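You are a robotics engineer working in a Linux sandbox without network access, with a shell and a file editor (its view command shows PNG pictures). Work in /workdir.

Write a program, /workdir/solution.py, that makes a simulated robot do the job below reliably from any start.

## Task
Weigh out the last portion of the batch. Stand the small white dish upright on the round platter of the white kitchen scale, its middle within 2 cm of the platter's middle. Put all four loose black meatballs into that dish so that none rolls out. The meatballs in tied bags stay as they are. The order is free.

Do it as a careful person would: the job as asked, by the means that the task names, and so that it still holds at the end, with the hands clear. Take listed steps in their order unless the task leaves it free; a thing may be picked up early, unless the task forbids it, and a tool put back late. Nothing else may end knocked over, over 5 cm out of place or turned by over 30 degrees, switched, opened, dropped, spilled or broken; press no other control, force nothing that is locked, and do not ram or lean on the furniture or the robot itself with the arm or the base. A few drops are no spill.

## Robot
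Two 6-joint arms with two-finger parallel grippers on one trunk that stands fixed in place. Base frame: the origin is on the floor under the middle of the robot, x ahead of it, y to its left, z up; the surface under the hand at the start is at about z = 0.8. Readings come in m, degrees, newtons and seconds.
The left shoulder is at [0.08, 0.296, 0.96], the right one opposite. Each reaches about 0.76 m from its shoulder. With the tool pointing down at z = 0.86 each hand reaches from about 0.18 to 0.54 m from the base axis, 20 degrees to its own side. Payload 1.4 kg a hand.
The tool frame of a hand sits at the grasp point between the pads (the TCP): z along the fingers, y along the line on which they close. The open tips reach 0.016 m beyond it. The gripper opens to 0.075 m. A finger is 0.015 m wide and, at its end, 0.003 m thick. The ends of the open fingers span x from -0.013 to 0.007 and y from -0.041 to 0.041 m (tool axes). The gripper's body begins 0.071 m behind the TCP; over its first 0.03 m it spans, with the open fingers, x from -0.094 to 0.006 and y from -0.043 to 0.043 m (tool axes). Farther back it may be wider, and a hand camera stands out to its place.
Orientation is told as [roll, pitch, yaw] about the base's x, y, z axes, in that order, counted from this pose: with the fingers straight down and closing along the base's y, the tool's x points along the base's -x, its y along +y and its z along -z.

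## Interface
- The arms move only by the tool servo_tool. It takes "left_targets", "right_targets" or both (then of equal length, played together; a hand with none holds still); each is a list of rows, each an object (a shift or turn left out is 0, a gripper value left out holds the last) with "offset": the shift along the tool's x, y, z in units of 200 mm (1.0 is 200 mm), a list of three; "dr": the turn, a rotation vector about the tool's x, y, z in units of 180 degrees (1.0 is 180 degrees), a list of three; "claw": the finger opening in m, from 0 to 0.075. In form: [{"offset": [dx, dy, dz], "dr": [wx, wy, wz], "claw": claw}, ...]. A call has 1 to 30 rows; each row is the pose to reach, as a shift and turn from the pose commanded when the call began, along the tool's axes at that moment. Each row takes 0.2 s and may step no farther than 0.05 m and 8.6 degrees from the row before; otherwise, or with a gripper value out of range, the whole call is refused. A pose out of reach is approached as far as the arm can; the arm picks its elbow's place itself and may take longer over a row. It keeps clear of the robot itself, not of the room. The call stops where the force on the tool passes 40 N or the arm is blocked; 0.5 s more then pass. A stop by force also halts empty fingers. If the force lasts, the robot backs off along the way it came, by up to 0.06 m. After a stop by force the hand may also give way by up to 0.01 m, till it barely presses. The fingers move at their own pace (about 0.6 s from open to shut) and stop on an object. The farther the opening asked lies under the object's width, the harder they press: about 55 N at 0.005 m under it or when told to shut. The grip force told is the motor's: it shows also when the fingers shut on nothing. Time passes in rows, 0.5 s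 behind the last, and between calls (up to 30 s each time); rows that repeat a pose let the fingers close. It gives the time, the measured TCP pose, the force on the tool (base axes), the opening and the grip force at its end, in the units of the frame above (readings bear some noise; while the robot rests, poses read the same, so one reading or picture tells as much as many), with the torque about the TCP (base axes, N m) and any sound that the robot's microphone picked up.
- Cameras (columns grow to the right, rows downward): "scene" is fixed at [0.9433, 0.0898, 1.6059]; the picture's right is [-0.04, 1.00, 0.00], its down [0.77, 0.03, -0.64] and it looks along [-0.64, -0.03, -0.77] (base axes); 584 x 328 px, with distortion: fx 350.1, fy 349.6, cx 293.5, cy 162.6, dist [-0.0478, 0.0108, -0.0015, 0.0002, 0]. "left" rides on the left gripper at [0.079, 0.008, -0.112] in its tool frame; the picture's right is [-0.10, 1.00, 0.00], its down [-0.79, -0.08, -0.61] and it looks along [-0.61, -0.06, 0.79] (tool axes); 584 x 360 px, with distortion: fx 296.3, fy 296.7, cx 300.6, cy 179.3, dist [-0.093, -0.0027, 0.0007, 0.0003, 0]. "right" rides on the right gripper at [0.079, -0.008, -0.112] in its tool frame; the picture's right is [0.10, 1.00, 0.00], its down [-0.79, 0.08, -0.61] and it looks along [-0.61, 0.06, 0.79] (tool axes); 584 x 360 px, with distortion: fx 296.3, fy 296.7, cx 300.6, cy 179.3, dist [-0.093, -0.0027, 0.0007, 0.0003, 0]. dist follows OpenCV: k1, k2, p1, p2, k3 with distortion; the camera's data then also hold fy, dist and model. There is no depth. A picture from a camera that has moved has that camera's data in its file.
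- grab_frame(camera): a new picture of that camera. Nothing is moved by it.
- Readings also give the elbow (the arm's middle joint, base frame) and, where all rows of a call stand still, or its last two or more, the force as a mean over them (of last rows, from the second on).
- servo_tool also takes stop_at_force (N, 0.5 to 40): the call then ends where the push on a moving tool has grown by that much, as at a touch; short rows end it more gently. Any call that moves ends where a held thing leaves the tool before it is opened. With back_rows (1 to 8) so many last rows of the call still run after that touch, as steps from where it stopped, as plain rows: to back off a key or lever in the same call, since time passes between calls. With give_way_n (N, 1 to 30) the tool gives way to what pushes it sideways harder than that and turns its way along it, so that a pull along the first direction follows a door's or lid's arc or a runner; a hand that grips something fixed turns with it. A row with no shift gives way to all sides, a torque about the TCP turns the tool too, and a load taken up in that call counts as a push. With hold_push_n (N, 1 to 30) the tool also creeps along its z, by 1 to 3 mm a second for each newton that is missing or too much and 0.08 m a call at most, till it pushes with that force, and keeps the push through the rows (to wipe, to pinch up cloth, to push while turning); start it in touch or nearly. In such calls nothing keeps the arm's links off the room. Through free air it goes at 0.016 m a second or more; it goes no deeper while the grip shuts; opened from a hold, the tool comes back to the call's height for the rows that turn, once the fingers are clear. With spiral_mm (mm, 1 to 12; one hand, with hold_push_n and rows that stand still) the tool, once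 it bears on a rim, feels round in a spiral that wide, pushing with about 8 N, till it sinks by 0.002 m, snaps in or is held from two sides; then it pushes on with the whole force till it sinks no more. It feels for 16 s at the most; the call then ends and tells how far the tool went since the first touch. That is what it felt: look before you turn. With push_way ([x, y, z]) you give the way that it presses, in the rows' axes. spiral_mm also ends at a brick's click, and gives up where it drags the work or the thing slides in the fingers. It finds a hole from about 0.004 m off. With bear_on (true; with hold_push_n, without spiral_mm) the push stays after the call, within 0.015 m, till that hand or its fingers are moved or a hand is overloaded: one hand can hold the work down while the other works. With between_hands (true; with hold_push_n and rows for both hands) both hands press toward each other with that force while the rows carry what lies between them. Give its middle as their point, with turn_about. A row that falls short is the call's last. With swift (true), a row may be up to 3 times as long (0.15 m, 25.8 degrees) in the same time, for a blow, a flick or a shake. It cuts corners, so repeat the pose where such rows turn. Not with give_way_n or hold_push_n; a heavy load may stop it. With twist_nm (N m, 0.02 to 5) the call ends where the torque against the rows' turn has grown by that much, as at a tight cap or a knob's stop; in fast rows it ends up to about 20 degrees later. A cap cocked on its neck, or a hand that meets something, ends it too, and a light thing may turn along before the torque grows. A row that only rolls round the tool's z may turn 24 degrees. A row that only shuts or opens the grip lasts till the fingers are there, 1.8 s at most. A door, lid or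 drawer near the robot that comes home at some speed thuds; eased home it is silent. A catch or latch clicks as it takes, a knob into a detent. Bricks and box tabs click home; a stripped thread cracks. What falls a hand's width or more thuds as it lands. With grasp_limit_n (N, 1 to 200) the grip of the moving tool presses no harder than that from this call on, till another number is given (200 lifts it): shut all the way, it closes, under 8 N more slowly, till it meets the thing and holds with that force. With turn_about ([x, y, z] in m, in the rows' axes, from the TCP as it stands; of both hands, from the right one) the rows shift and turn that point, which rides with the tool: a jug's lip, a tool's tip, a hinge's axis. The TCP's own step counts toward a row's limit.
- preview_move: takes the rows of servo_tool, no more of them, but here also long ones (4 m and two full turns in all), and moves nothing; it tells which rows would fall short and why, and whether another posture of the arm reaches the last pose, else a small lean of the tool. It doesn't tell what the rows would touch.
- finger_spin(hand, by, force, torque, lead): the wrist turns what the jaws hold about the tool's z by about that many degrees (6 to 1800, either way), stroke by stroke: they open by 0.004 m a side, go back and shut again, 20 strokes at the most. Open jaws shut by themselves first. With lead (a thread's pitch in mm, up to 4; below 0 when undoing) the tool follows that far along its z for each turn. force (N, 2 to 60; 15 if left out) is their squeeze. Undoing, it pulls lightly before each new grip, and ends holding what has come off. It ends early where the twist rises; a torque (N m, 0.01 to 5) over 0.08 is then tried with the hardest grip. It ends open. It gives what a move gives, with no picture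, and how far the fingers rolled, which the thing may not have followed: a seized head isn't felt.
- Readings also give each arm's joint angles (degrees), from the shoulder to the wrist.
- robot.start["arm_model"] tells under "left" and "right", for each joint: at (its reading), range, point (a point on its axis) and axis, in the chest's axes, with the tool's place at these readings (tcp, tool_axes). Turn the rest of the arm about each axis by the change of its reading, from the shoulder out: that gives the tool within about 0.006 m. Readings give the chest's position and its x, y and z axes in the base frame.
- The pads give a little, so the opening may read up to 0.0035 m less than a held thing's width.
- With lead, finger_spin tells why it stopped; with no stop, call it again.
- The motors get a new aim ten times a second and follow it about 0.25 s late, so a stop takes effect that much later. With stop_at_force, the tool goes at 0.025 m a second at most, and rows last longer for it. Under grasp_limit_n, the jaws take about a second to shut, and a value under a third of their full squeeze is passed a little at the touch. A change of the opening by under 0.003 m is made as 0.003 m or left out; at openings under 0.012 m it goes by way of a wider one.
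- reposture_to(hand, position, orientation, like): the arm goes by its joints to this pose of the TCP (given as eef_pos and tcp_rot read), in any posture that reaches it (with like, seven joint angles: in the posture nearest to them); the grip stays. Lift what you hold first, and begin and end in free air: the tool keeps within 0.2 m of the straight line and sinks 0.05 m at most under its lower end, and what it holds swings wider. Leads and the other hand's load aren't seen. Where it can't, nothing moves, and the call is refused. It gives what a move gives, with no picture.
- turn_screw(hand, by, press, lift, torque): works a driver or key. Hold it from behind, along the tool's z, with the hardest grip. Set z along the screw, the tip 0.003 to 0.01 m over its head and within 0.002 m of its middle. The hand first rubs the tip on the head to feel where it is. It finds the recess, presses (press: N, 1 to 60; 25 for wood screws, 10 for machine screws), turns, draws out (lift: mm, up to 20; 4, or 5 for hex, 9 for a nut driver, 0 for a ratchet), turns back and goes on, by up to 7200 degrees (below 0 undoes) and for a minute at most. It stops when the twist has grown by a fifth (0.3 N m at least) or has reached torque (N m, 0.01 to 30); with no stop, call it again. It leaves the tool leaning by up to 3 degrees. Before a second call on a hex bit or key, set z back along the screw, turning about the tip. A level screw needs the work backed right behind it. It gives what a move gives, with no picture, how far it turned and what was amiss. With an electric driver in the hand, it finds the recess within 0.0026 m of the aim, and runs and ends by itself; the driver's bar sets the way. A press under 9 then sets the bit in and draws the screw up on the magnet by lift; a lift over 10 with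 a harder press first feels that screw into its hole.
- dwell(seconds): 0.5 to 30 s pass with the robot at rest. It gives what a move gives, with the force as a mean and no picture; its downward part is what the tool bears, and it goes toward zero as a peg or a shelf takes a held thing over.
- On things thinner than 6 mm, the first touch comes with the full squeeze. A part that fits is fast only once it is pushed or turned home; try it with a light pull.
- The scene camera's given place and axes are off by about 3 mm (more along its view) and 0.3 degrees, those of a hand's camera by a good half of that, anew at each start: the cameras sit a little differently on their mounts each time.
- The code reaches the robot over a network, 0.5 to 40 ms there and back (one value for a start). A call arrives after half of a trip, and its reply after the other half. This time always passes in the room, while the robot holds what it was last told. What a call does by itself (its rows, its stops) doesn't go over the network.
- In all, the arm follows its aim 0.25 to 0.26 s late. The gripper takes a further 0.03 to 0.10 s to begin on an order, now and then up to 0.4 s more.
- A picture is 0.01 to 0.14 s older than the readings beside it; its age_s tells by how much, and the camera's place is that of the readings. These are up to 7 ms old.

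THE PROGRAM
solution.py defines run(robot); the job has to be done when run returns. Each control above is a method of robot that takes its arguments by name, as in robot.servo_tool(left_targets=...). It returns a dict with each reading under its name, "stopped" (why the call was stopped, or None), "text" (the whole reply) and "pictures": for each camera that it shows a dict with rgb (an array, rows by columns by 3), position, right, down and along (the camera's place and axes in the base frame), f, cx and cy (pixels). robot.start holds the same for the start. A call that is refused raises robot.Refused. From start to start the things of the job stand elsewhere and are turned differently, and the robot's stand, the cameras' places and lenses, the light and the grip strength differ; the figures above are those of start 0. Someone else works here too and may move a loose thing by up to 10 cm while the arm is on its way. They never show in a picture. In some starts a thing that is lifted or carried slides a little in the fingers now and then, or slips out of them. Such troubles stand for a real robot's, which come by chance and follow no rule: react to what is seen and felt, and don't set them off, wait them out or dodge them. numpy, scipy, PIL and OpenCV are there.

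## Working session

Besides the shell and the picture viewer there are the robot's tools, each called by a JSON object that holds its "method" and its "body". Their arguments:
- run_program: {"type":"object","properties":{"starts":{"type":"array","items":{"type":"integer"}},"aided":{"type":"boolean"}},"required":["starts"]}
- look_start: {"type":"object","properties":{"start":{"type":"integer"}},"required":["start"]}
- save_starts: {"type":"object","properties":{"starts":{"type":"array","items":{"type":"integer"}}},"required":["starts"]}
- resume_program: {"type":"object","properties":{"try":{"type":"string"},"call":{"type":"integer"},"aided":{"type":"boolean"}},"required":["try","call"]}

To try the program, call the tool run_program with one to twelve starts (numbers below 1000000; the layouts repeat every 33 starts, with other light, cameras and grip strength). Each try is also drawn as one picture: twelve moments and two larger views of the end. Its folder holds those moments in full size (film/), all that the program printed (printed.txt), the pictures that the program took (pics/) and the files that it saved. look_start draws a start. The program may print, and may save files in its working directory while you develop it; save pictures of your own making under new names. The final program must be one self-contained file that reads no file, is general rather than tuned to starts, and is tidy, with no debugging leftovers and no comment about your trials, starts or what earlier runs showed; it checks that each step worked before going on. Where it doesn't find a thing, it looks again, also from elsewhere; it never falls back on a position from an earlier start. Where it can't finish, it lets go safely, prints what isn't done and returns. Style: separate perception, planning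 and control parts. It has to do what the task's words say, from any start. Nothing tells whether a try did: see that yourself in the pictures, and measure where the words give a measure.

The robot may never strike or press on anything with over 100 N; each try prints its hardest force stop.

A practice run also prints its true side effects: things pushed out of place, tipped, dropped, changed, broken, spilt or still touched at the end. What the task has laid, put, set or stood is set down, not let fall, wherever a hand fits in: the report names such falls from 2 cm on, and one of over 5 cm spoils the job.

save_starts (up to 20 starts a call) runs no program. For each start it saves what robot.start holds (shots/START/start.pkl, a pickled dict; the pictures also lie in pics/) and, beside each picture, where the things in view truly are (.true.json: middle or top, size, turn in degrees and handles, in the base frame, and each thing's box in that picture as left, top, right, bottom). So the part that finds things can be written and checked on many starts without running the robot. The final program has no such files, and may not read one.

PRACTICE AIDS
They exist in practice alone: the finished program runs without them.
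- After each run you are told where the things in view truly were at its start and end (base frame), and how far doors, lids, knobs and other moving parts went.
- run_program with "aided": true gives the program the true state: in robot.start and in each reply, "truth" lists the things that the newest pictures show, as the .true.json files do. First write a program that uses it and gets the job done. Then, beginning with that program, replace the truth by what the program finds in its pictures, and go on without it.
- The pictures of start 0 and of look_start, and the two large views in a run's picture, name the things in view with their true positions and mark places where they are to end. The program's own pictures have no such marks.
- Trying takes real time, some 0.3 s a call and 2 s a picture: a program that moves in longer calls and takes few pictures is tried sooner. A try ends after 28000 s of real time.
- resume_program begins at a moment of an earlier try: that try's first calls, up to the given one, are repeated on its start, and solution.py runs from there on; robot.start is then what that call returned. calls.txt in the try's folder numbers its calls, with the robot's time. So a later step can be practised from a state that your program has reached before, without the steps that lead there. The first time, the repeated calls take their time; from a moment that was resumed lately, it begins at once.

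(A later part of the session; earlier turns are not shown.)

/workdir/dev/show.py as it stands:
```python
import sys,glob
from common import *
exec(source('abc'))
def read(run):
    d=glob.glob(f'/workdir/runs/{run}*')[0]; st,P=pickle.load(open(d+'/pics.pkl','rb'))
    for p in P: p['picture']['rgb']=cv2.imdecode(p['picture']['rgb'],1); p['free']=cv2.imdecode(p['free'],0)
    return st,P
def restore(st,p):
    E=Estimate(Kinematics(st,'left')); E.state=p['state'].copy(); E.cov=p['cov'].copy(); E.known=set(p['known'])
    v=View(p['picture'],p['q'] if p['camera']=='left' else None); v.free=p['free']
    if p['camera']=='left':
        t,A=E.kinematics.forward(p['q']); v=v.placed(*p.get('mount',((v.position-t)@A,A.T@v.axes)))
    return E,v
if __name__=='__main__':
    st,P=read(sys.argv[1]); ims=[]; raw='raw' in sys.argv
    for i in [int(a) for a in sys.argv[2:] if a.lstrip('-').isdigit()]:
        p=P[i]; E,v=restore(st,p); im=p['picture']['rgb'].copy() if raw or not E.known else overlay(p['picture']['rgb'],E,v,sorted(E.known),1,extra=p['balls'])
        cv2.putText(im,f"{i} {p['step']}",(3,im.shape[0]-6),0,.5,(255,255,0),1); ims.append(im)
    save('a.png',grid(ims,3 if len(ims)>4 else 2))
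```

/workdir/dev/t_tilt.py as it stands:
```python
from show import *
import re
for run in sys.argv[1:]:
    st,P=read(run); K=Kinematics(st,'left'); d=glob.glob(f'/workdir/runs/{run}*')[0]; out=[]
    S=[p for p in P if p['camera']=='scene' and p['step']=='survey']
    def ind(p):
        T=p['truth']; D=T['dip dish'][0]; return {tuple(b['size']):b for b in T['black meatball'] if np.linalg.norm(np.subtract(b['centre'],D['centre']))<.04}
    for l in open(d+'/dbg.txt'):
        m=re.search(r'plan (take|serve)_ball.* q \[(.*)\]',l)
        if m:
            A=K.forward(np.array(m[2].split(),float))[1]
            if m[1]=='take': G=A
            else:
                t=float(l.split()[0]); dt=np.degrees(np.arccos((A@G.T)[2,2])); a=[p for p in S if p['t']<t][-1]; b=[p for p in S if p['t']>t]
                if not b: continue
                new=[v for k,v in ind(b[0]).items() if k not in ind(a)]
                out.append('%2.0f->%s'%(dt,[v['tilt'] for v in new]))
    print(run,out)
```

{"method": "run_program", "body": {"starts": [1,2,4,5,6,9,10,11,13,14], "aided": true}}

```text
start 1: the program ran to its end; ended at 188 s after 117 calls; force stops 0; side effects: none; picture: runs/033_start1/film.png
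truly, at the start (base frame, m): dip dish middle [0.342, 0.153, 0.815], turned 156.0 degrees; scale platter middle [0.465, -0.08, 0.834], turned -90.0 degrees; black meatball middle [0.546, 0.17, 0.814], turned -14.0 degrees; black meatball middle [0.575, 0.115, 0.814], turned -173.0 degrees; black meatball middle [0.539, 0.229, 0.814], turned 145.0 degrees; black meatball middle [0.588, 0.226, 0.815], turned -56.0 degrees; power key middle [0.349, -0.092, 0.828], slid to -0.0 (shut 0.0, open 0.001); tare key middle [0.349, -0.114, 0.828], slid to -0.0 (shut 0.0, open 0.001); light key middle [0.349, -0.136, 0.828], slid to -0.0 (shut 0.0, open 0.001); kitchen scale middle [0.43, -0.08, 0.816], turned -90.0 degrees; steel tray middle [0.659, 0.18, 0.825], turned -93.0 degrees
truly, at the end (base frame, m): dip dish middle [0.465, -0.081, 0.853], turned -154.0 degrees; scale platter middle [0.465, -0.08, 0.834], turned -90.0 degrees; black meatball middle [0.447, -0.091, 0.861], turned -3.0 degrees; black meatball middle [0.486, -0.08, 0.86], turned -65.0 degrees; black meatball middle [0.461, -0.066, 0.859], turned 85.0 degrees; black meatball middle [0.472, -0.101, 0.859], turned -109.0 degrees; power key middle [0.349, -0.092, 0.828], slid to -0.0 (shut 0.0, open 0.001); light key middle [0.349, -0.136, 0.828], slid to -0.0 (shut 0.0, open 0.001); kitchen scale middle [0.43, -0.08, 0.816], turned -90.0 degrees; tare key middle [0.349, -0.114, 0.828], slid to -0.0 (shut 0.0, open 0.001); zip bag of flour middle [0.543, -0.53, 0.828], turned -76.0 degrees; zip bag of flour middle [0.551, -0.536, 0.82], turned -83.0 degrees; steel tray middle [0.659, 0.18, 0.824], turned -93.0 degrees; zip bag of flour middle [0.559, -0.542, 0.812], turned -93.0 degrees; pack of plastic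 bags middle [0.669, -0.413, 0.811], turned -92.0 degrees; tied meatball bag middle [0.662, -0.267, 0.839], turned -90.0 degrees
truly, parts that move: power key slides from 0 (shut) to 1 (open) mm: -0 at the start, -0 to -0 on the way, -0 at the end; tare key slides from 0 (shut) to 1 (open) mm: -0 at the start, -0 to -0 on the way, -0 at the end; light key slides from 0 (shut) to 1 (open) mm: -0 at the start, -0 to -0 on the way, -0 at the end
Done: the dish stands on the platter with all the meatballs.

start 2: the program ran to its end; ended at 207 s after 134 calls; force stops 0; side effects: none; picture: runs/033_start2/film.png
truly, at the start (base frame, m): dip dish middle [0.374, 0.181, 0.815], turned 131.0 degrees; scale platter middle [0.465, -0.08, 0.834], turned -90.0 degrees; black meatball middle [0.546, 0.17, 0.814], turned -14.0 degrees; black meatball middle [0.575, 0.115, 0.814], turned -173.0 degrees; black meatball middle [0.539, 0.229, 0.814], turned 145.0 degrees; black meatball middle [0.588, 0.226, 0.815], turned -56.0 degrees; light key middle [0.349, -0.136, 0.828], slid to -0.0 (shut 0.0, open 0.001); tare key middle [0.349, -0.114, 0.828], slid to -0.0 (shut 0.0, open 0.001); power key middle [0.349, -0.092, 0.828], slid to -0.0 (shut 0.0, open 0.001); kitchen scale middle [0.43, -0.08, 0.816], turned -90.0 degrees; tied meatball bag middle [0.662, -0.267, 0.839], turned -90.0 degrees; zip bag of flour middle [0.543, -0.53, 0.828], turned -76.0 degrees; zip bag of flour middle [0.551, -0.536, 0.82], turned -83.0 degrees; zip bag of flour middle [0.559, -0.542, 0.812], turned -93.0 degrees; pack of plastic bags middle [0.669, -0.413, 0.811], turned -92.0 degrees; zip bag of flour middle [0.567, -0.546, 0.804], turned -86.0 degrees
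truly, at the end (base frame, m): dip dish middle [0.463, -0.083, 0.853], turned 34.0 degrees; scale platter middle [0.465, -0.08, 0.834], turned -90.0 degrees; black meatball middle [0.471, -0.101, 0.859], turned -55.0 degrees; black meatball middle [0.481, -0.073, 0.859], turned -57.0 degrees; black meatball middle [0.445, -0.095, 0.859], turned 157.0 degrees; black meatball middle [0.451, -0.066, 0.859], turned -112.0 degrees; power key middle [0.349, -0.092, 0.828], slid to -0.0 (shut 0.0, open 0.001); kitchen scale middle [0.43, -0.08, 0.816], turned -90.0 degrees; light key middle [0.349, -0.136, 0.828], slid to -0.0 (shut 0.0, open 0.001); tare key middle [0.349, -0.114, 0.828], slid to -0.0 (shut 0.0, open 0.001); zip bag of flour middle [0.543, -0.53, 0.828], turned -76.0 degrees; zip bag of flour middle [0.551, -0.536, 0.82], turned -83.0 degrees; steel tray middle [0.659, 0.18, 0.824], turned -93.0 degrees; zip bag of flour middle [0.559, -0.542, 0.812], turned -93.0 degrees; pack of plastic bags middle [0.669, -0.413, 0.811], turned -92.0 degrees
truly, parts that move: light key slides from 0 (shut) to 1 (open) mm: -0 at the start, -0 to -0 on the way, -0 at the end; tare key slides from 0 (shut) to 1 (open) mm: -0 at the start, -0 to -0 on the way, -0 at the end; power key slides from 0 (shut) to 1 (open) mm: -0 at the start, -0 to -0 on the way, -0 at the end
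Setback: stopped in row 5 (left hand): the held thing left the tool; the commanded pose is now the measured one.
Done: the dish stands on the platter with all the meatballs.

start 4: the program ran to its end; ended at 187 s after 117 calls; force stops 0; side effects: none; picture: runs/033_start4/film.png
truly, at the start (base frame, m): dip dish middle [0.37, 0.173, 0.815], turned -16.0 degrees; scale platter middle [0.465, -0.08, 0.834], turned -90.0 degrees; black meatball middle [0.546, 0.17, 0.814], turned -14.0 degrees; black meatball middle [0.575, 0.115, 0.814], turned -173.0 degrees; black meatball middle [0.539, 0.229, 0.814], turned 145.0 degrees; black meatball middle [0.588, 0.226, 0.815], turned -56.0 degrees; light key middle [0.349, -0.136, 0.828], slid to -0.0 (shut 0.0, open 0.001); tare key middle [0.349, -0.114, 0.828], slid to -0.0 (shut 0.0, open 0.001); power key middle [0.349, -0.092, 0.828], slid to -0.0 (shut 0.0, open 0.001); kitchen scale middle [0.43, -0.08, 0.816], turned -90.0 degrees; zip bag of flour middle [0.543, -0.53, 0.828], turned -76.0 degrees; tied meatball bag middle [0.662, -0.267, 0.839], turned -90.0 degrees; zip bag of flour middle [0.551, -0.536, 0.82], turned -83.0 degrees; zip bag of flour middle [0.559, -0.542, 0.812], turned -93.0 degrees; pack of plastic bags middle [0.669, -0.413, 0.811], turned -92.0 degrees; zip bag of flour middle [0.567, -0.546, 0.804], turned -86.0 degrees
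truly, at the end (base frame, m): dip dish middle [0.468, -0.082, 0.853], turned -106.0 degrees; scale platter middle [0.465, -0.08, 0.834], turned -90.0 degrees; black meatball middle [0.45, -0.075, 0.86], turned -19.0 degrees; black meatball middle [0.466, -0.103, 0.859], turned 174.0 degrees; black meatball middle [0.475, -0.062, 0.858], turned 28.0 degrees; black meatball middle [0.488, -0.085, 0.859], turned -25.0 degrees; power key middle [0.349, -0.092, 0.828], slid to -0.0 (shut 0.0, open 0.001); light key middle [0.349, -0.136, 0.828], slid to -0.0 (shut 0.0, open 0.001); kitchen scale middle [0.43, -0.08, 0.816], turned -90.0 degrees; tare key middle [0.349, -0.114, 0.828], slid to -0.0 (shut 0.0, open 0.001); zip bag of flour middle [0.543, -0.53, 0.828], turned -76.0 degrees; zip bag of flour middle [0.551, -0.536, 0.82], turned -83.0 degrees; steel tray middle [0.659, 0.18, 0.824], turned -93.0 degrees; zip bag of flour middle [0.559, -0.542, 0.812], turned -93.0 degrees; zip bag of flour middle [0.567, -0.546, 0.804], turned -86.0 degrees; pack of plastic bags middle [0.669, -0.413, 0.811], turned -92.0 degrees
truly, parts that move: light key slides from 0 (shut) to 1 (open) mm: -0 at the start, -0 to -0 on the way, -0 at the end; tare key slides from 0 (shut) to 1 (open) mm: -0 at the start, -0 to -0 on the way, -0 at the end; power key slides from 0 (shut) to 1 (open) mm: -0 at the start, -0 to -0 on the way, -0 at the end
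Done: the dish stands on the platter with all the meatballs.

start 5: the program ran to its end; ended at 192 s after 117 calls; force stops 0; side effects: meatball broken; picture: runs/033_start5/film.png
truly, at the start (base frame, m): dip dish middle [0.467, 0.264, 0.815], turned -18.0 degrees; scale platter middle [0.515, -0.03, 0.834], turned -90.0 degrees; black meatball middle [0.596, 0.22, 0.814], turned -14.0 degrees; black meatball middle [0.625, 0.165, 0.814], turned -173.0 degrees; black meatball middle [0.589, 0.279, 0.814], turned 145.0 degrees; black meatball middle [0.638, 0.276, 0.815], turned -56.0 degrees; light key middle [0.399, -0.086, 0.828], slid to -0.0 (shut 0.0, open 0.001); tare key middle [0.399, -0.064, 0.828], slid to -0.0 (shut 0.0, open 0.001); power key middle [0.399, -0.042, 0.828], slid to -0.0 (shut 0.0, open 0.001); zip bag of flour middle [0.593, -0.48, 0.828], turned -76.0 degrees; zip bag of flour middle [0.601, -0.486, 0.82], turned -83.0 degrees; zip bag of flour middle [0.609, -0.492, 0.812], turned -93.0 degrees; kitchen scale middle [0.48, -0.03, 0.816], turned -90.0 degrees; zip bag of flour middle [0.617, -0.496, 0.804], turned -86.0 degrees; tied meatball bag middle [0.712, -0.217, 0.839], turned -90.0 degrees; pack of plastic bags middle [0.719, -0.363, 0.811], turned -92.0 degrees
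truly, at the end (base frame, m): dip dish middle [0.515, -0.034, 0.853], turned -127.0 degrees; scale platter middle [0.515, -0.03, 0.834], turned -90.0 degrees; black meatball middle [0.499, -0.025, 0.859], turned -40.0 degrees; black meatball middle [0.531, -0.044, 0.858], turned -121.0 degrees; black meatball middle [0.506, -0.053, 0.859], turned -160.0 degrees; black meatball middle [0.529, -0.018, 0.859], turned -13.0 degrees; power key middle [0.399, -0.042, 0.828], slid to -0.0 (shut 0.0, open 0.001); tare key middle [0.399, -0.064, 0.828], slid to -0.0 (shut 0.0, open 0.001); kitchen scale middle [0.48, -0.03, 0.816], turned -90.0 degrees; light key middle [0.399, -0.086, 0.828], slid to -0.0 (shut 0.0, open 0.001); zip bag of flour middle [0.593, -0.48, 0.828], turned -76.0 degrees; zip bag of flour middle [0.601, -0.486, 0.82], turned -83.0 degrees; zip bag of flour middle [0.609, -0.492, 0.812], turned -93.0 degrees; zip bag of flour middle [0.617, -0.496, 0.804], turned -86.0 degrees; steel tray middle [0.709, 0.23, 0.824], turned -93.0 degrees
truly, parts that move: light key slides from 0 (shut) to 1 (open) mm: -0 at the start, -0 to -0 on the way, -0 at the end; tare key slides from 0 (shut) to 1 (open) mm: -0 at the start, -0 to -0 on the way, -0 at the end; power key slides from 0 (shut) to 1 (open) mm: -0 at the start, -0 to -0 on the way, -0 at the end
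Setback: a pose is out of reach.
Done: the dish stands on the platter with all the meatballs.

start 6: the program ran to its end; ended at 212 s after 133 calls; force stops 0; side effects: meatball broken; picture: runs/033_start6/film.png
truly, at the start (base frame, m): dip dish middle [0.47, 0.114, 0.815], turned 171.0 degrees; scale platter middle [0.515, -0.08, 0.834], turned -90.0 degrees; black meatball middle [0.596, 0.17, 0.814], turned -14.0 degrees; black meatball middle [0.625, 0.115, 0.814], turned -173.0 degrees; black meatball middle [0.589, 0.229, 0.814], turned 145.0 degrees; black meatball middle [0.638, 0.226, 0.815], turned -56.0 degrees; power key middle [0.399, -0.092, 0.828], slid to -0.0 (shut 0.0, open 0.001); tare key middle [0.399, -0.114, 0.828], slid to -0.0 (shut 0.0, open 0.001); light key middle [0.399, -0.136, 0.828], slid to -0.0 (shut 0.0, open 0.001); kitchen scale middle [0.48, -0.08, 0.816], turned -90.0 degrees; steel tray middle [0.709, 0.18, 0.825], turned -93.0 degrees
truly, at the end (base frame, m): dip dish middle [0.519, -0.085, 0.853], turned 62.0 degrees; scale platter middle [0.515, -0.08, 0.834], turned -90.0 degrees; black meatball middle [0.524, -0.067, 0.859], turned -89.0 degrees; black meatball middle [0.509, -0.105, 0.859], turned 110.0 degrees; black meatball middle [0.502, -0.073, 0.855], turned -114.0 degrees; black meatball middle [0.531, -0.095, 0.859], turned -49.0 degrees; power key middle [0.399, -0.092, 0.828], slid to -0.0 (shut 0.0, open 0.001); kitchen scale middle [0.48, -0.08, 0.816], turned -90.0 degrees; tare key middle [0.399, -0.114, 0.828], slid to -0.0 (shut 0.0, open 0.001); light key middle [0.399, -0.136, 0.828], slid to -0.0 (shut 0.0, open 0.001); zip bag of flour middle [0.593, -0.53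, 0.828], turned -76.0 degrees; zip bag of flour middle [0.601, -0.536, 0.82], turned -83.0 degrees; steel tray middle [0.709, 0.18, 0.824], turned -93.0 degrees; zip bag of flour middle [0.609, -0.542, 0.812], turned -93.0 degrees; zip bag of flour middle [0.617, -0.546, 0.804], turned -86.0 degrees
truly, parts that move: power key slides from 0 (shut) to 1 (open) mm: -0 at the start, -0 to -0 on the way, -0 at the end; tare key slides from 0 (shut) to 1 (open) mm: -0 at the start, -0 to -0 on the way, -0 at the end; light key slides from 0 (shut) to 1 (open) mm: -0 at the start, -0 to -0 on the way, -0 at the end
Setback: no meatball is in the fingers.
Done: the dish stands on the platter with all the meatballs.

start 9: the program ran to its end; ended at 187 s after 124 calls; force stops 0; side effects: none; picture: runs/033_start9/film.png
truly, at the start (base frame, m): dip dish middle [0.307, 0.186, 0.815], turned 84.0 degrees; scale platter middle [0.465, -0.08, 0.834], turned -90.0 degrees; black meatball middle [0.546, 0.17, 0.814], turned -14.0 degrees; black meatball middle [0.575, 0.115, 0.814], turned -173.0 degrees; black meatball middle [0.539, 0.229, 0.814], turned 145.0 degrees; black meatball middle [0.588, 0.226, 0.815], turned -56.0 degrees; light key middle [0.349, -0.136, 0.828], slid to -0.0 (shut 0.0, open 0.001); tare key middle [0.349, -0.114, 0.828], slid to -0.0 (shut 0.0, open 0.001); power key middle [0.349, -0.092, 0.828], slid to -0.0 (shut 0.0, open 0.001); kitchen scale middle [0.43, -0.08, 0.816], turned -90.0 degrees; tied meatball bag middle [0.662, -0.267, 0.839], turned -90.0 degrees; zip bag of flour middle [0.543, -0.53, 0.828], turned -76.0 degrees; zip bag of flour middle [0.551, -0.536, 0.82], turned -83.0 degrees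; zip bag of flour middle [0.559, -0.542, 0.812], turned -93.0 degrees; pack of plastic bags middle [0.669, -0.413, 0.811], turned -92.0 degrees; zip bag of flour middle [0.567, -0.546, 0.804], turned -86.0 degrees
truly, at the end (base frame, m): dip dish middle [0.461, -0.081, 0.853], turned 14.0 degrees; scale platter middle [0.465, -0.08, 0.834], turned -90.0 degrees; black meatball middle [0.461, -0.103, 0.86], turned -70.0 degrees; black meatball middle [0.475, -0.08, 0.857], turned -77.0 degrees; black meatball middle [0.441, -0.083, 0.859], turned 163.0 degrees; black meatball middle [0.456, -0.063, 0.86], turned -134.0 degrees; power key middle [0.349, -0.092, 0.828], slid to -0.0 (shut 0.0, open 0.001); kitchen scale middle [0.43, -0.08, 0.816], turned -90.0 degrees; light key middle [0.349, -0.136, 0.828], slid to -0.0 (shut 0.0, open 0.001); tare key middle [0.349, -0.114, 0.828], slid to -0.0 (shut 0.0, open 0.001); zip bag of flour middle [0.543, -0.53, 0.828], turned -76.0 degrees; zip bag of flour middle [0.551, -0.536, 0.82], turned -83.0 degrees; steel tray middle [0.658, 0.18, 0.824], turned -93.0 degrees; zip bag of flour middle [0.559, -0.542, 0.812], turned -93.0 degrees; zip bag of flour middle [0.567, -0.546, 0.804], turned -86.0 degrees; pack of plastic bags middle [0.669, -0.413, 0.811], turned -92.0 degrees
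truly, parts that move: light key slides from 0 (shut) to 1 (open) mm: -0 at the start, -0 to -0 on the way, -0 at the end; tare key slides from 0 (shut) to 1 (open) mm: -0 at the start, -0 to -0 on the way, -0 at the end; power key slides from 0 (shut) to 1 (open) mm: -0 at the start, -0 to -0 on the way, -0 at the end
Setback: a pose is out of reach.
Done: the dish stands on the platter with all the meatballs.

start 10: the program ran to its end; ended at 191 s after 118 calls; force stops 0; side effects: none; picture: runs/033_start10/film.png
truly, at the start (base frame, m): dip dish middle [0.348, 0.135, 0.815], turned -136.0 degrees; scale platter middle [0.515, -0.03, 0.834], turned -90.0 degrees; black meatball middle [0.596, 0.22, 0.814], turned -14.0 degrees; black meatball middle [0.625, 0.165, 0.814], turned -173.0 degrees; black meatball middle [0.589, 0.279, 0.814], turned 145.0 degrees; black meatball middle [0.638, 0.276, 0.815], turned -56.0 degrees; light key middle [0.399, -0.086, 0.828], slid to -0.0 (shut 0.0, open 0.001); tare key middle [0.399, -0.064, 0.828], slid to -0.0 (shut 0.0, open 0.001); power key middle [0.399, -0.042, 0.828], slid to -0.0 (shut 0.0, open 0.001); zip bag of flour middle [0.593, -0.48, 0.828], turned -76.0 degrees; zip bag of flour middle [0.601, -0.486, 0.82], turned -83.0 degrees; kitchen scale middle [0.48, -0.03, 0.816], turned -90.0 degrees; zip bag of flour middle [0.609, -0.492, 0.812], turned -93.0 degrees; zip bag of flour middle [0.617, -0.496, 0.804], turned -86.0 degrees; tied meatball bag middle [0.712, -0.217, 0.839], turned -90.0 degrees; pack of plastic bags middle [0.719, -0.363, 0.811], turned -92.0 degrees
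truly, at the end (base frame, m): dip dish middle [0.517, -0.032, 0.853], turned -77.0 degrees; scale platter middle [0.515, -0.03, 0.834], turned -90.0 degrees; black meatball middle [0.521, -0.051, 0.859], turned -73.0 degrees; black meatball middle [0.499, -0.041, 0.859], turned -96.0 degrees; black meatball middle [0.537, -0.031, 0.859], turned -154.0 degrees; black meatball middle [0.513, -0.012, 0.859], turned -111.0 degrees; power key middle [0.399, -0.042, 0.828], slid to -0.0 (shut 0.0, open 0.001); tare key middle [0.399, -0.064, 0.828], slid to -0.0 (shut 0.0, open 0.001); kitchen scale middle [0.48, -0.03, 0.816], turned -90.0 degrees; light key middle [0.399, -0.086, 0.828], slid to -0.0 (shut 0.0, open 0.001); zip bag of flour middle [0.593, -0.48, 0.828], turned -76.0 degrees; zip bag of flour middle [0.601, -0.486, 0.82], turned -83.0 degrees; zip bag of flour middle [0.609, -0.492, 0.812], turned -93.0 degrees; zip bag of flour middle [0.617, -0.496, 0.804], turned -86.0 degrees; steel tray middle [0.709, 0.23, 0.824], turned -93.0 degrees
truly, parts that move: light key slides from 0 (shut) to 1 (open) mm: -0 at the start, -0 to -0 on the way, -0 at the end; tare key slides from 0 (shut) to 1 (open) mm: -0 at the start, -0 to -0 on the way, -0 at the end; power key slides from 0 (shut) to 1 (open) mm: -0 at the start, -0 to -0 on the way, -0 at the end
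Done: the dish stands on the platter with all the meatballs.

start 11: the program ran to its end; ended at 183 s after 116 calls; force stops 0; side effects: none; picture: runs/033_start11/film.png
truly, at the start (base frame, m): dip dish middle [0.4, 0.153, 0.815], turned -155.0 degrees; scale platter middle [0.465, -0.03, 0.834], turned -90.0 degrees; black meatball middle [0.546, 0.22, 0.814], turned -14.0 degrees; black meatball middle [0.575, 0.165, 0.814], turned -173.0 degrees; black meatball middle [0.539, 0.279, 0.814], turned 145.0 degrees; black meatball middle [0.588, 0.276, 0.815], turned -56.0 degrees; light key middle [0.349, -0.086, 0.828], slid to -0.0 (shut 0.0, open 0.001); zip bag of flour middle [0.543, -0.48, 0.828], turned -76.0 degrees; tare key middle [0.349, -0.064, 0.828], slid to -0.0 (shut 0.0, open 0.001); zip bag of flour middle [0.551, -0.486, 0.82], turned -83.0 degrees; zip bag of flour middle [0.559, -0.492, 0.812], turned -93.0 degrees; power key middle [0.349, -0.042, 0.828], slid to -0.0 (shut 0.0, open 0.001); zip bag of flour middle [0.567, -0.496, 0.804], turned -86.0 degrees; kitchen scale middle [0.43, -0.03, 0.816], turned -90.0 degrees; tied meatball bag middle [0.662, -0.217, 0.839], turned -90.0 degrees; pack of plastic bags middle [0.669, -0.363, 0.811], turned -92.0 degrees
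truly, at the end (base frame, m): dip dish middle [0.466, -0.035, 0.853], turned 130.0 degrees; scale platter middle [0.465, -0.03, 0.834], turned -90.0 degrees; black meatball middle [0.482, -0.026, 0.859], turned 37.0 degrees; black meatball middle [0.454, -0.022, 0.859], turned 62.0 degrees; black meatball middle [0.453, -0.05, 0.859], turned -173.0 degrees; black meatball middle [0.479, -0.051, 0.859], turned -80.0 degrees; power key middle [0.349, -0.042, 0.828], slid to -0.0 (shut 0.0, open 0.001); kitchen scale middle [0.43, -0.03, 0.816], turned -90.0 degrees; tare key middle [0.349, -0.064, 0.828], slid to -0.0 (shut 0.0, open 0.001); light key middle [0.349, -0.086, 0.828], slid to -0.0 (shut 0.0, open 0.001); zip bag of flour middle [0.543, -0.48, 0.828], turned -76.0 degrees; zip bag of flour middle [0.551, -0.486, 0.82], turned -83.0 degrees; zip bag of flour middle [0.559, -0.492, 0.812], turned -93.0 degrees; zip bag of flour middle [0.567, -0.496, 0.804], turned -86.0 degrees; steel tray middle [0.659, 0.23, 0.824], turned -93.0 degrees; pack of plastic bags middle [0.669, -0.363, 0.811], turned -92.0 degrees
truly, parts that move: light key slides from 0 (shut) to 1 (open) mm: -0 at the start, -0 to -0 on the way, -0 at the end; tare key slides from 0 (shut) to 1 (open) mm: -0 at the start, -0 to -0 on the way, -0 at the end; power key slides from 0 (shut) to 1 (open) mm: -0 at the start, -0 to -0 on the way, -0 at the end
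Setback: a pose is out of reach.
Done: the dish stands on the platter with all the meatballs.

start 13: the program ran to its end; ended at 184 s after 118 calls; force stops 0; side effects: none; picture: runs/033_start13/film.png
truly, at the start (base frame, m): dip dish middle [0.361, 0.075, 0.815], turned -7.0 degrees; scale platter middle [0.465, -0.08, 0.834], turned -90.0 degrees; black meatball middle [0.546, 0.17, 0.814], turned -14.0 degrees; black meatball middle [0.575, 0.115, 0.814], turned -173.0 degrees; black meatball middle [0.539, 0.229, 0.814], turned 145.0 degrees; black meatball middle [0.588, 0.226, 0.815], turned -56.0 degrees; power key middle [0.349, -0.092, 0.828], slid to -0.0 (shut 0.0, open 0.001); tare key middle [0.349, -0.114, 0.828], slid to -0.0 (shut 0.0, open 0.001); light key middle [0.349, -0.136, 0.828], slid to -0.0 (shut 0.0, open 0.001); kitchen scale middle [0.43, -0.08, 0.816], turned -90.0 degrees; steel tray middle [0.659, 0.18, 0.825], turned -93.0 degrees
truly, at the end (base frame, m): dip dish middle [0.465, -0.083, 0.853], turned 52.0 degrees; scale platter middle [0.465, -0.08, 0.834], turned -90.0 degrees; black meatball middle [0.457, -0.101, 0.86], turned -127.0 degrees; black meatball middle [0.484, -0.094, 0.859], turned -127.0 degrees; black meatball middle [0.452, -0.076, 0.859], turned 99.0 degrees; black meatball middle [0.476, -0.07, 0.859], turned -163.0 degrees; power key middle [0.349, -0.092, 0.828], slid to -0.0 (shut 0.0, open 0.001); kitchen scale middle [0.43, -0.08, 0.816], turned -90.0 degrees; light key middle [0.349, -0.136, 0.828], slid to -0.0 (shut 0.0, open 0.001); tare key middle [0.349, -0.114, 0.828], slid to -0.0 (shut 0.0, open 0.001); zip bag of flour middle [0.543, -0.53, 0.828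], turned -76.0 degrees; zip bag of flour middle [0.551, -0.536, 0.82], turned -83.0 degrees; steel tray middle [0.659, 0.18, 0.824], turned -93.0 degrees; zip bag of flour middle [0.559, -0.542, 0.812], turned -93.0 degrees; zip bag of flour middle [0.567, -0.546, 0.804], turned -86.0 degrees; pack of plastic bags middle [0.669, -0.413, 0.811], turned -92.0 degrees
truly, parts that move: power key slides from 0 (shut) to 1 (open) mm: -0 at the start, -0 to -0 on the way, -0 at the end; tare key slides from 0 (shut) to 1 (open) mm: -0 at the start, -0 to -0 on the way, -0 at the end; light key slides from 0 (shut) to 1 (open) mm: -0 at the start, -0 to -0 on the way, -0 at the end
Done: the dish stands on the platter with all the meatballs.

start 14: the program ran to its end; ended at 182 s after 116 calls; force stops 0; side effects: meatball broken; picture: runs/033_start14/film.png
truly, at the start (base frame, m): dip dish middle [0.383, 0.105, 0.815], turned 90.0 degrees; scale platter middle [0.465, -0.03, 0.834], turned -90.0 degrees; black meatball middle [0.546, 0.22, 0.814], turned -14.0 degrees; black meatball middle [0.575, 0.165, 0.814], turned -173.0 degrees; black meatball middle [0.539, 0.279, 0.814], turned 145.0 degrees; black meatball middle [0.588, 0.276, 0.815], turned -56.0 degrees; light key middle [0.349, -0.086, 0.828], slid to -0.0 (shut 0.0, open 0.001); zip bag of flour middle [0.543, -0.48, 0.828], turned -76.0 degrees; tare key middle [0.349, -0.064, 0.828], slid to -0.0 (shut 0.0, open 0.001); zip bag of flour middle [0.551, -0.486, 0.82], turned -83.0 degrees; zip bag of flour middle [0.559, -0.492, 0.812], turned -93.0 degrees; power key middle [0.349, -0.042, 0.828], slid to -0.0 (shut 0.0, open 0.001); zip bag of flour middle [0.567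, -0.496, 0.804], turned -86.0 degrees; kitchen scale middle [0.43, -0.03, 0.816], turned -90.0 degrees; tied meatball bag middle [0.662, -0.217, 0.839], turned -90.0 degrees; pack of plastic bags middle [0.669, -0.363, 0.811], turned -92.0 degrees
truly, at the end (base frame, m): dip dish middle [0.469, -0.034, 0.853], turned 126.0 degrees; scale platter middle [0.465, -0.03, 0.834], turned -90.0 degrees; black meatball middle [0.456, -0.048, 0.859], turned 24.0 degrees; black meatball middle [0.481, -0.052, 0.859], turned -142.0 degrees; black meatball middle [0.459, -0.021, 0.859], turned 96.0 degrees; black meatball middle [0.487, -0.024, 0.859], turned 17.0 degrees; power key middle [0.349, -0.042, 0.828], slid to -0.0 (shut 0.0, open 0.001); kitchen scale middle [0.43, -0.03, 0.816], turned -90.0 degrees; tare key middle [0.349, -0.064, 0.828], slid to -0.0 (shut 0.0, open 0.001); light key middle [0.349, -0.086, 0.828], slid to -0.0 (shut 0.0, open 0.001); zip bag of flour middle [0.543, -0.48, 0.828], turned -76.0 degrees; zip bag of flour middle [0.551, -0.486, 0.82], turned -83.0 degrees; zip bag of flour middle [0.559, -0.492, 0.812], turned -93.0 degrees; steel tray middle [0.658, 0.23, 0.824], turned -93.0 degrees; pack of plastic bags middle [0.669, -0.363, 0.811], turned -92.0 degrees
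truly, parts that move: light key slides from 0 (shut) to 1 (open) mm: -0 at the start, -0 to -0 on the way, -0 at the end; tare key slides from 0 (shut) to 1 (open) mm: -0 at the start, -0 to -0 on the way, -0 at the end; power key slides from 0 (shut) to 1 (open) mm: -0 at the start, -0 to -0 on the way, -0 at the end
Done: the dish stands on the platter with all the meatballs.
```

```bash
cd /workdir/dev; for s in 1 2 4 5 6 9 10 11 13 14; do echo -n "$s: "; grep "claw 0.000" ../runs/033_start$s/dbg.txt | awk '{printf "%s/%s ", $5,$7}'; echo; done; for s in 0 3 7 8 12 25; do echo -n "010_$s: "; grep "claw 0.000" ../runs/010_start$s/dbg.txt | awk '{printf "%s/%s ", $5,$7}'; echo; done; python3 t_box.py $(for s in 1 2 4 5 6 9 10 11 13 14; do echo 033_start$s/; done); python3 t_tilt.py $(for s in 1 2 4 5 6 9 10 11 13 14; do echo 033_start$s/; done)
```

```text
1: 0.0043/30.3 0.0218/6.5 0.0250/3.8 0.0205/7.2 0.0203/7.6 
2: 0.0040/29.2 0.0032/29.3 0.0216/3.8 0.0240/7.1 0.0220/3.2 0.0216/6.6 
4: 0.0044/29.3 0.0202/5.2 0.0213/4.3 0.0243/3.6 0.0199/5.1 
5: 0.0037/31.1 0.0242/5.4 0.0187/16.3 0.0205/6.0 0.0221/4.8 
6: 0.0039/30.2 0.0187/5.7 0.0226/6.3 0.0195/6.3 0.0179/11.7 0.0211/4.8 
9: 0.0034/27.9 0.0229/3.4 0.0253/3.5 0.0199/9.2 0.0221/5.5 
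10: 0.0045/29.7 0.0213/6.5 0.0213/5.6 0.0255/3.1 0.0204/6.2 
11: 0.0036/30.5 0.0202/6.0 0.0212/4.9 0.0191/7.9 0.0230/8.1 
13: 0.0036/29.9 0.0235/6.9 0.0205/6.5 0.0211/7.3 0.0204/6.5 
14: 0.0043/30.4 0.0235/8.8 0.0199/9.8 0.0204/5.2 0.0197/6.3 
010_0: 0.0034/28.3 0.0196/7.7 0.0193/5.6 0.0236/5.7 0.0193/7.3 
010_3: 0.0045/32.0 0.0203/4.3 0.0218/4.1 0.0242/6.5 0.0216/3.3 
010_7: 0.0034/28.4 0.0221/5.6 0.0236/6.3 0.0229/3.1 0.0206/6.7 
010_8: 0.0043/30.5 0.0201/5.3 0.0201/5.6 0.0232/5.7 0.0192/7.2 
010_12: 0.0031/30.6 0.0196/2.6 0.0236/5.1 0.0196/5.4 0.0197/6.6 
010_25: 0.0035/32.5 0.0044/33.0 0.0222/6.4 0.0202/7.4 0.0224/2.9 0.0209/7.1 Traceback (most recent call last):
  File "/workdir/dev/t_box.py", line 25, in <module>
    st,P=read(run); T=[p for p in P if p['camera']=='scene' and 'dip dish' in p['truth']][-1]['truth']; print('%-12s'%run,measure(T))
         ~~~~^^^^^
  File "/workdir/dev/show.py", line 5, in read
    d=glob.glob(f'/workdir/runs/{run}*')[0]; st,P=pickle.load(open(d+'/pics.pkl','rb'))
                                                              ~~~~^^^^^^^^^^^^^^^^^^^^
NotADirectoryError: [Errno 20] Not a directory: '/workdir/runs/033_start1/dbg.txt/pics.pkl'
Traceback (most recent call last):
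  File "/workdir/dev/t_tilt.py", line 4, in <module>
    st,P=read(run); K=Kinematics(st,'left'); d=glob.glob(f'/workdir/runs/{run}*')[0]; out=[]
         ~~~~^^^^^
  File "/workdir/dev/show.py", line 5, in read
    d=glob.glob(f'/workdir/runs/{run}*')[0]; st,P=pickle.load(open(d+'/pics.pkl','rb'))
                                                              ~~~~^^^^^^^^^^^^^^^^^^^^
NotADirectoryError: [Errno 20] Not a directory: '/workdir/runs/033_start1/dbg.txt/pics.pkl'
```

```bash
cd /workdir/dev && ls . src runs ../runs 2>/dev/null | head -120 && cat build.sh && cat src/a_base.py
```

```text
.:
an10.py
an4.py
an5.py
an6.py
an7.py
an8.py
an9.py
ba.pkl
ba.py
build.sh
cam.py
common.py
debug_tail.py
e1.py
e2.py
e3.py
e4.py
e5.py
e6.py
e7.py
errfit.py
kin.py
mini.py
mot.py
plot.py
prep.pkl
prep.py
show.py
src
src_v1
src_v2
t_balls.py
t_box.py
t_box2.py
t_dish.py
t_disp.py
t_final.py
t_hist.py
t_inn.py
t_plan.py
t_refit.py
t_search.py
t_serve.py
t_tilt.py
t_tour.py
v1.py
x_axes.py

../runs:
003_start0
004_start0
005_start11
005_start4
005_start6
005_start8
006_start4
007_start4
007_start6
008_start0
008_start1
008_start2
008_start3
008_start5
008_start8
009_start4
010_start0
010_start12
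010_start25
010_start3
010_start7
010_start8
011_start7
012_start7
013_start7
014_start7
015_start7
016_start2
017_start25
018_start0
019_start7
020_start7
021_start7
022_start7
023_start7
024_start7
025_start7
026_start0
027_start7
028_start7
029_start7
030_start7
031_start3
031_start7
032_start3
032_start7
033_start1
033_start10
033_start11
033_start13
033_start14
033_start2
033_start4
033_start5
033_start6
033_start9

src:
a_base.py
b_perception.py
c_eyes.py
d_planning.py
e_control.py
f_job.py
#!/bin/bash
cd /workdir/dev
python3 - "$@" <<'P'
import sys,glob
parts=[open(f).read().strip('\n') for f in sorted(glob.glob('src/*.py'))]
s='\n\n\n'.join(parts)+'\n'
if 'final' not in sys.argv: s+=open('debug_tail.py').read()
for extra in sys.argv[1:]:
    if extra.endswith('.py'): s+=open(extra).read()
compile(s,'solution.py','exec'); open('../solution.py','w').write(s); print(len(s.split('\n')),'lines')
P
"""Stand the small dish on the scale's platter and set the four loose meatballs into it.

The left arm does the job and the right arm stays out of its way. The parts are:
  models      the shapes of the things and of the hand, and the arm's kinematics
  perception  finds the things in pictures and learns how far the arm's readings are off
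  planning    picks reachable grips and paths that keep clear of the things
  control     moves an arm through the play of its joints
  job         looks, does the next step, checks it, and repeats
Lengths are in metres, joint angles in degrees, and places in the base frame.
"""
import copy
import itertools
from collections import namedtuple

import cv2
import numpy as np
from scipy import fft
from scipy.spatial.transform import Rotation

# ======================================================================== models

TABLE = 0.8
UP = np.array([0.0, 0.0, 1.0])
DOWN_POSE = np.diag([-1.0, 1.0, -1.0])
WORK_AREA = ((0.18, 0.98), (-0.45, 0.44))
SIDE_LIMIT, SIDE_HEIGHT = 0.4, 0.94
PARKING = np.array([0.27, -0.4, 1.0])
NO_POINTS = np.zeros((0, 3))
SHOULDER = np.eye(6)[1]

BALL_COUNT = 4
BALL_RADIUS = 0.013
DISH_RADIUS, DISH_HEIGHT = 0.042, 0.03
DISH_WALL, DISH_FLOOR = 0.0025, 0.008
DISH_SECTION = np.array([(0, 0.0068), (0.0285, 0.0068), (0.0358, 0.0145), (0.0392, 0.022), (0.0408, 0.029)])
PLATTER_RADIUS, PLATTER_HEIGHT = 0.0697, 0.0378
SCALE_BOX, SCALE_OFFSET, SCALE_HEIGHT = (0.114, 0.08, 0.02), -0.035, 0.032
TRAY_BOX, TRAY_OPENING, TRAY_HEIGHT = (0.1628, 0.1113, 0.0415), (0.1502, 0.0977, 0.029), 0.048
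TRAY_SECTION = np.array([(0, 0.046), (0.002, 0.0485), (0.014, 0.0485), (0.024, 0.005), (0.028, 0.0)])
TRAY_FLOOR = 0.0015

# A finger in the tool frame: z, x of its far edge, thickness. Its near face is flat.
FINGER = np.array([(0.016, -0.005, 0.0025), (0.0, -0.017, 0.0045), (-0.012, -0.026, 0.0065),
                   (-0.03, -0.039, 0.014), (-0.05, -0.062, 0.022), (-0.064, -0.094, 0.023)])
FINGER_FACE = 0.0065
FULLY_OPEN = 0.075

# Where a ball's centre and the dish's rim lie in the tool frame when they are held. The dish is
# pinched by the thin top of its wall alone, since the wall thickens to a wedge farther down.
BALL_GRIP, RIM_GRIP = np.array([-0.002, 0.0, 0.009]), np.array([-0.002, 0.0, 0.006])
RIM_POINT, RIM_SLOPE = np.array([DISH_RADIUS - DISH_WALL / 2, 0.0, DISH_HEIGHT]), 10.0


def unit(v):
    return v / np.maximum(np.linalg.norm(v, axis=-1, keepdims=True), 1e-12)


def turn(rotvec):
    """Rotation matrices of rotation vectors in degrees."""
    rotvec = np.asarray(rotvec, float)
    matrices = Rotation.from_rotvec(np.radians(rotvec).reshape(-1, 3)).as_matrix()
    return matrices.reshape(rotvec.shape[:-1] + (3, 3))


def turn_about(axis, degrees):
    return turn(np.asarray(degrees, float)[..., None] * np.eye(3)[axis])


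def rotvec_of(matrix):
    """Rotation vectors in radians."""
    return Rotation.from_matrix(matrix.reshape(-1, 3, 3)).as_rotvec().reshape(matrix.shape[:-1])


def tool_axes(heading, pitch, lean=0.0):
    """The tool's axes with the fingers swung forward by pitch and sideways by lean."""
    return turn_about(2, heading) @ turn_about(0, lean) @ turn_about(1, -np.asarray(pitch)) @ DOWN_POSE


def axes_of(pose):
    """A thing's pose is x, y, z of its foot, its tilt about x and y, and its yaw."""
    return turn([pose[3], pose[4], 0.0]) @ turn_about(2, pose[5])


def to_base(pose, points):
    return points @ axes_of(pose).T + pose[:3]


def to_local(pose, points):
    return (points - pose[:3]) @ axes_of(pose)


def standing(x, y, z=TABLE, yaw=0.0):
    return np.array([x, y, z, 0.0, 0.0, yaw])


def box_distance(xy, box):
    """Signed distance from a rounded rectangle given as half length, half width, corner radius."""
    d = np.abs(xy[..., :2]) - (np.array(box[:2]) - box[2])
    return np.linalg.norm(np.maximum(d, 0), axis=-1) + np.minimum(d.max(-1), 0) - box[2]


def section_distance(a, b, section):
    """Distance of the points (a, b) from a polyline."""
    best = np.full(np.shape(a), np.inf)
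    for start, step in zip(section[:-1], np.diff(section, axis=0)):
        da, db = a - start[0], b - start[1]
        t = np.clip((da * step[0] + db * step[1]) / (step @ step), 0, 1)
        best = np.minimum(best, np.hypot(da - t * step[0], db - t * step[1]))
    return best


def finger_points(opening, levels):
    """Points on both fingers in the tool frame, as [finger, level, point, xyz]."""
    far = np.interp(-levels, -FINGER[:, 0], FINGER[:, 1])
    thick = np.interp(-levels, -FINGER[:, 0], FINGER[:, 2])
    across = np.array([0, 0.5, 1, 0, 0.5, 1])
    outer = np.array([0, 0, 0, 1, 1, 0.8])
    x = FINGER_FACE + (far - FINGER_FACE)[:, None] * across
    y = opening / 2 + thick[:, None] * outer
    finger = np.stack([x, y, np.broadcast_to(levels[:, None], x.shape)], -1)
    return np.stack([finger, finger * [1, -1, 1]])


def hand_points(opening):
    """Points on the fingers, the gripper's body and the camera with its stalk, in the tool frame."""
    body = [(x, y, z) for x in (-0.094, -0.044, 0.0065) for y in np.linspace(-0.055, 0.055, 7)
            for z in (-0.07, -0.09)]
    stalk = [(x, 0.005, -0.125) for x in np.linspace(-0.01, 0.07, 7)]
    camera = [(0.086 + x, 0.009 + y, -0.121 + z) for x in (-0.015, 0, 0.015) for y in (-0.015, 0.015)
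              for z in (-0.015, 0, 0.015)]
    fingers = finger_points(opening, np.linspace(0.016, -0.064, 15)).reshape(-1, 3)
    return np.vstack([fingers, body, stalk, camera])


def arm_parts(kinematics, joints, opening):
    """The links, the gripper and the fingers of an arm, each as points of a convex body."""
    tcp, tool, _, knuckles = kinematics.chain(joints)
    corners = np.vstack([np.eye(3), -np.eye(3)])
    links = [np.vstack([a + 0.06 * corners, b + 0.06 * corners]) for a, b in zip(knuckles[:-1], knuckles[1:])]
    return links + [hand_points(opening) @ tool.T + tcp]


class Kinematics:
    """An arm as its readings tell it. Every method takes one set of joint angles or a batch."""

    ELBOW_LEAST = 27.0
    HOME = np.array([0.0, 27.0, 93.0, 60.0, 90.0, 0.0])

    def __init__(self, start, hand):
        model = start['arm_model'][hand]
        chest, origin = np.array(start['chest axes'], float).T, np.array(start['chest position'])
        self.used = [i for i, axis in enumerate(model['axis']) if any(axis)]
        self.at = np.array(model['at'])[self.used]
        self.points = np.array(model['point'])[self.used] @ chest.T + origin
        self.axes = unit(np.array(model['axis'])[self.used] @ chest.T)
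        self.tcp = chest @ np.array(model['tcp']) + origin
        self.tool = Rotation.from_matrix(chest @ np.array(model['tool_axes']).T).as_matrix()
        self.low, self.high = (np.array(model['range'], float)[self.used] + [4.0, -4.0]).T
        self.low[2] = self.ELBOW_LEAST

    def chain(self, q):
        """The TCP, the tool's axes, and each joint's axis and point."""
        turns = turn((q - self.at)[..., None] * self.axes)
        rot, shift, axes, points = np.eye(3), np.zeros(q.shape[:-1] + (3,)), [], []
        for i, point in enumerate(self.points):
            points.append(rot @ point + shift)
            rot = rot @ turns[..., i, :, :]
            shift = points[-1] - rot @ point
            axes.append(rot @ self.axes[i])
        return rot @ self.tcp + shift, rot @ self.tool, np.stack(axes, -2), np.stack(points, -2)

    def forward(self, q):
        return self.chain(q)[:2]

    def inverse(self, position, axes, seed=None):
        """Joint angles for tool poses, and whether each pose is within reach."""
        q = np.broadcast_to(self.HOME if seed is None else seed, np.shape(position)[:-1] + (6,)).copy()
        for _ in range(40):
            tcp, tool, joint_axes, joint_points = self.chain(q)
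            error = np.concatenate([position - tcp, 0.2 * rotvec_of(axes @ np.swapaxes(tool, -1, -2))], -1)
            reached = np.linalg.norm(error, axis=-1) < 2e-4
            if reached.all():
                break
            rows = np.concatenate([np.cross(joint_axes, tcp[..., None, :] - joint_points), 0.2 * joint_axes], -1)
            normal = rows @ np.swapaxes(rows, -1, -2) + 1e-5 * np.eye(6)
            step = np.degrees(np.linalg.solve(normal, rows @ error[..., None])[..., 0])
            step /= np.maximum(1, np.abs(step).max(-1, keepdims=True) / 20)
            q = np.clip(q + step, self.low, self.high)
        return q, reached

    def at_ease(self, q):
        """Whether joint angles leave some travel for corrections."""
        margin = np.array([3.0, 3.0, 9.0, 3.0, 3.0, 6.0])
        return np.all((q > self.low + margin) & (q < self.high - margin), -1)

    def corrected(self, offsets, shift, twist):
        """The arm with offsets on its joints' readings, a shift of the whole and a twist of the tool."""
        arm = copy.copy(self)
        arm.at = self.at - offsets
        shift = shift + self.forward(self.HOME)[0] - arm.forward(self.HOME)[0]
        arm.points, arm.tcp, arm.tool = self.points + shift, self.tcp + shift, self.tool @ turn(twist)
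        return arm

    def heading(self, position):
        """The direction from the shoulder to a place."""
        d = np.asarray(position) - self.points[0]
        return np.degrees(np.arctan2(d[..., 1], d[..., 0]))
```

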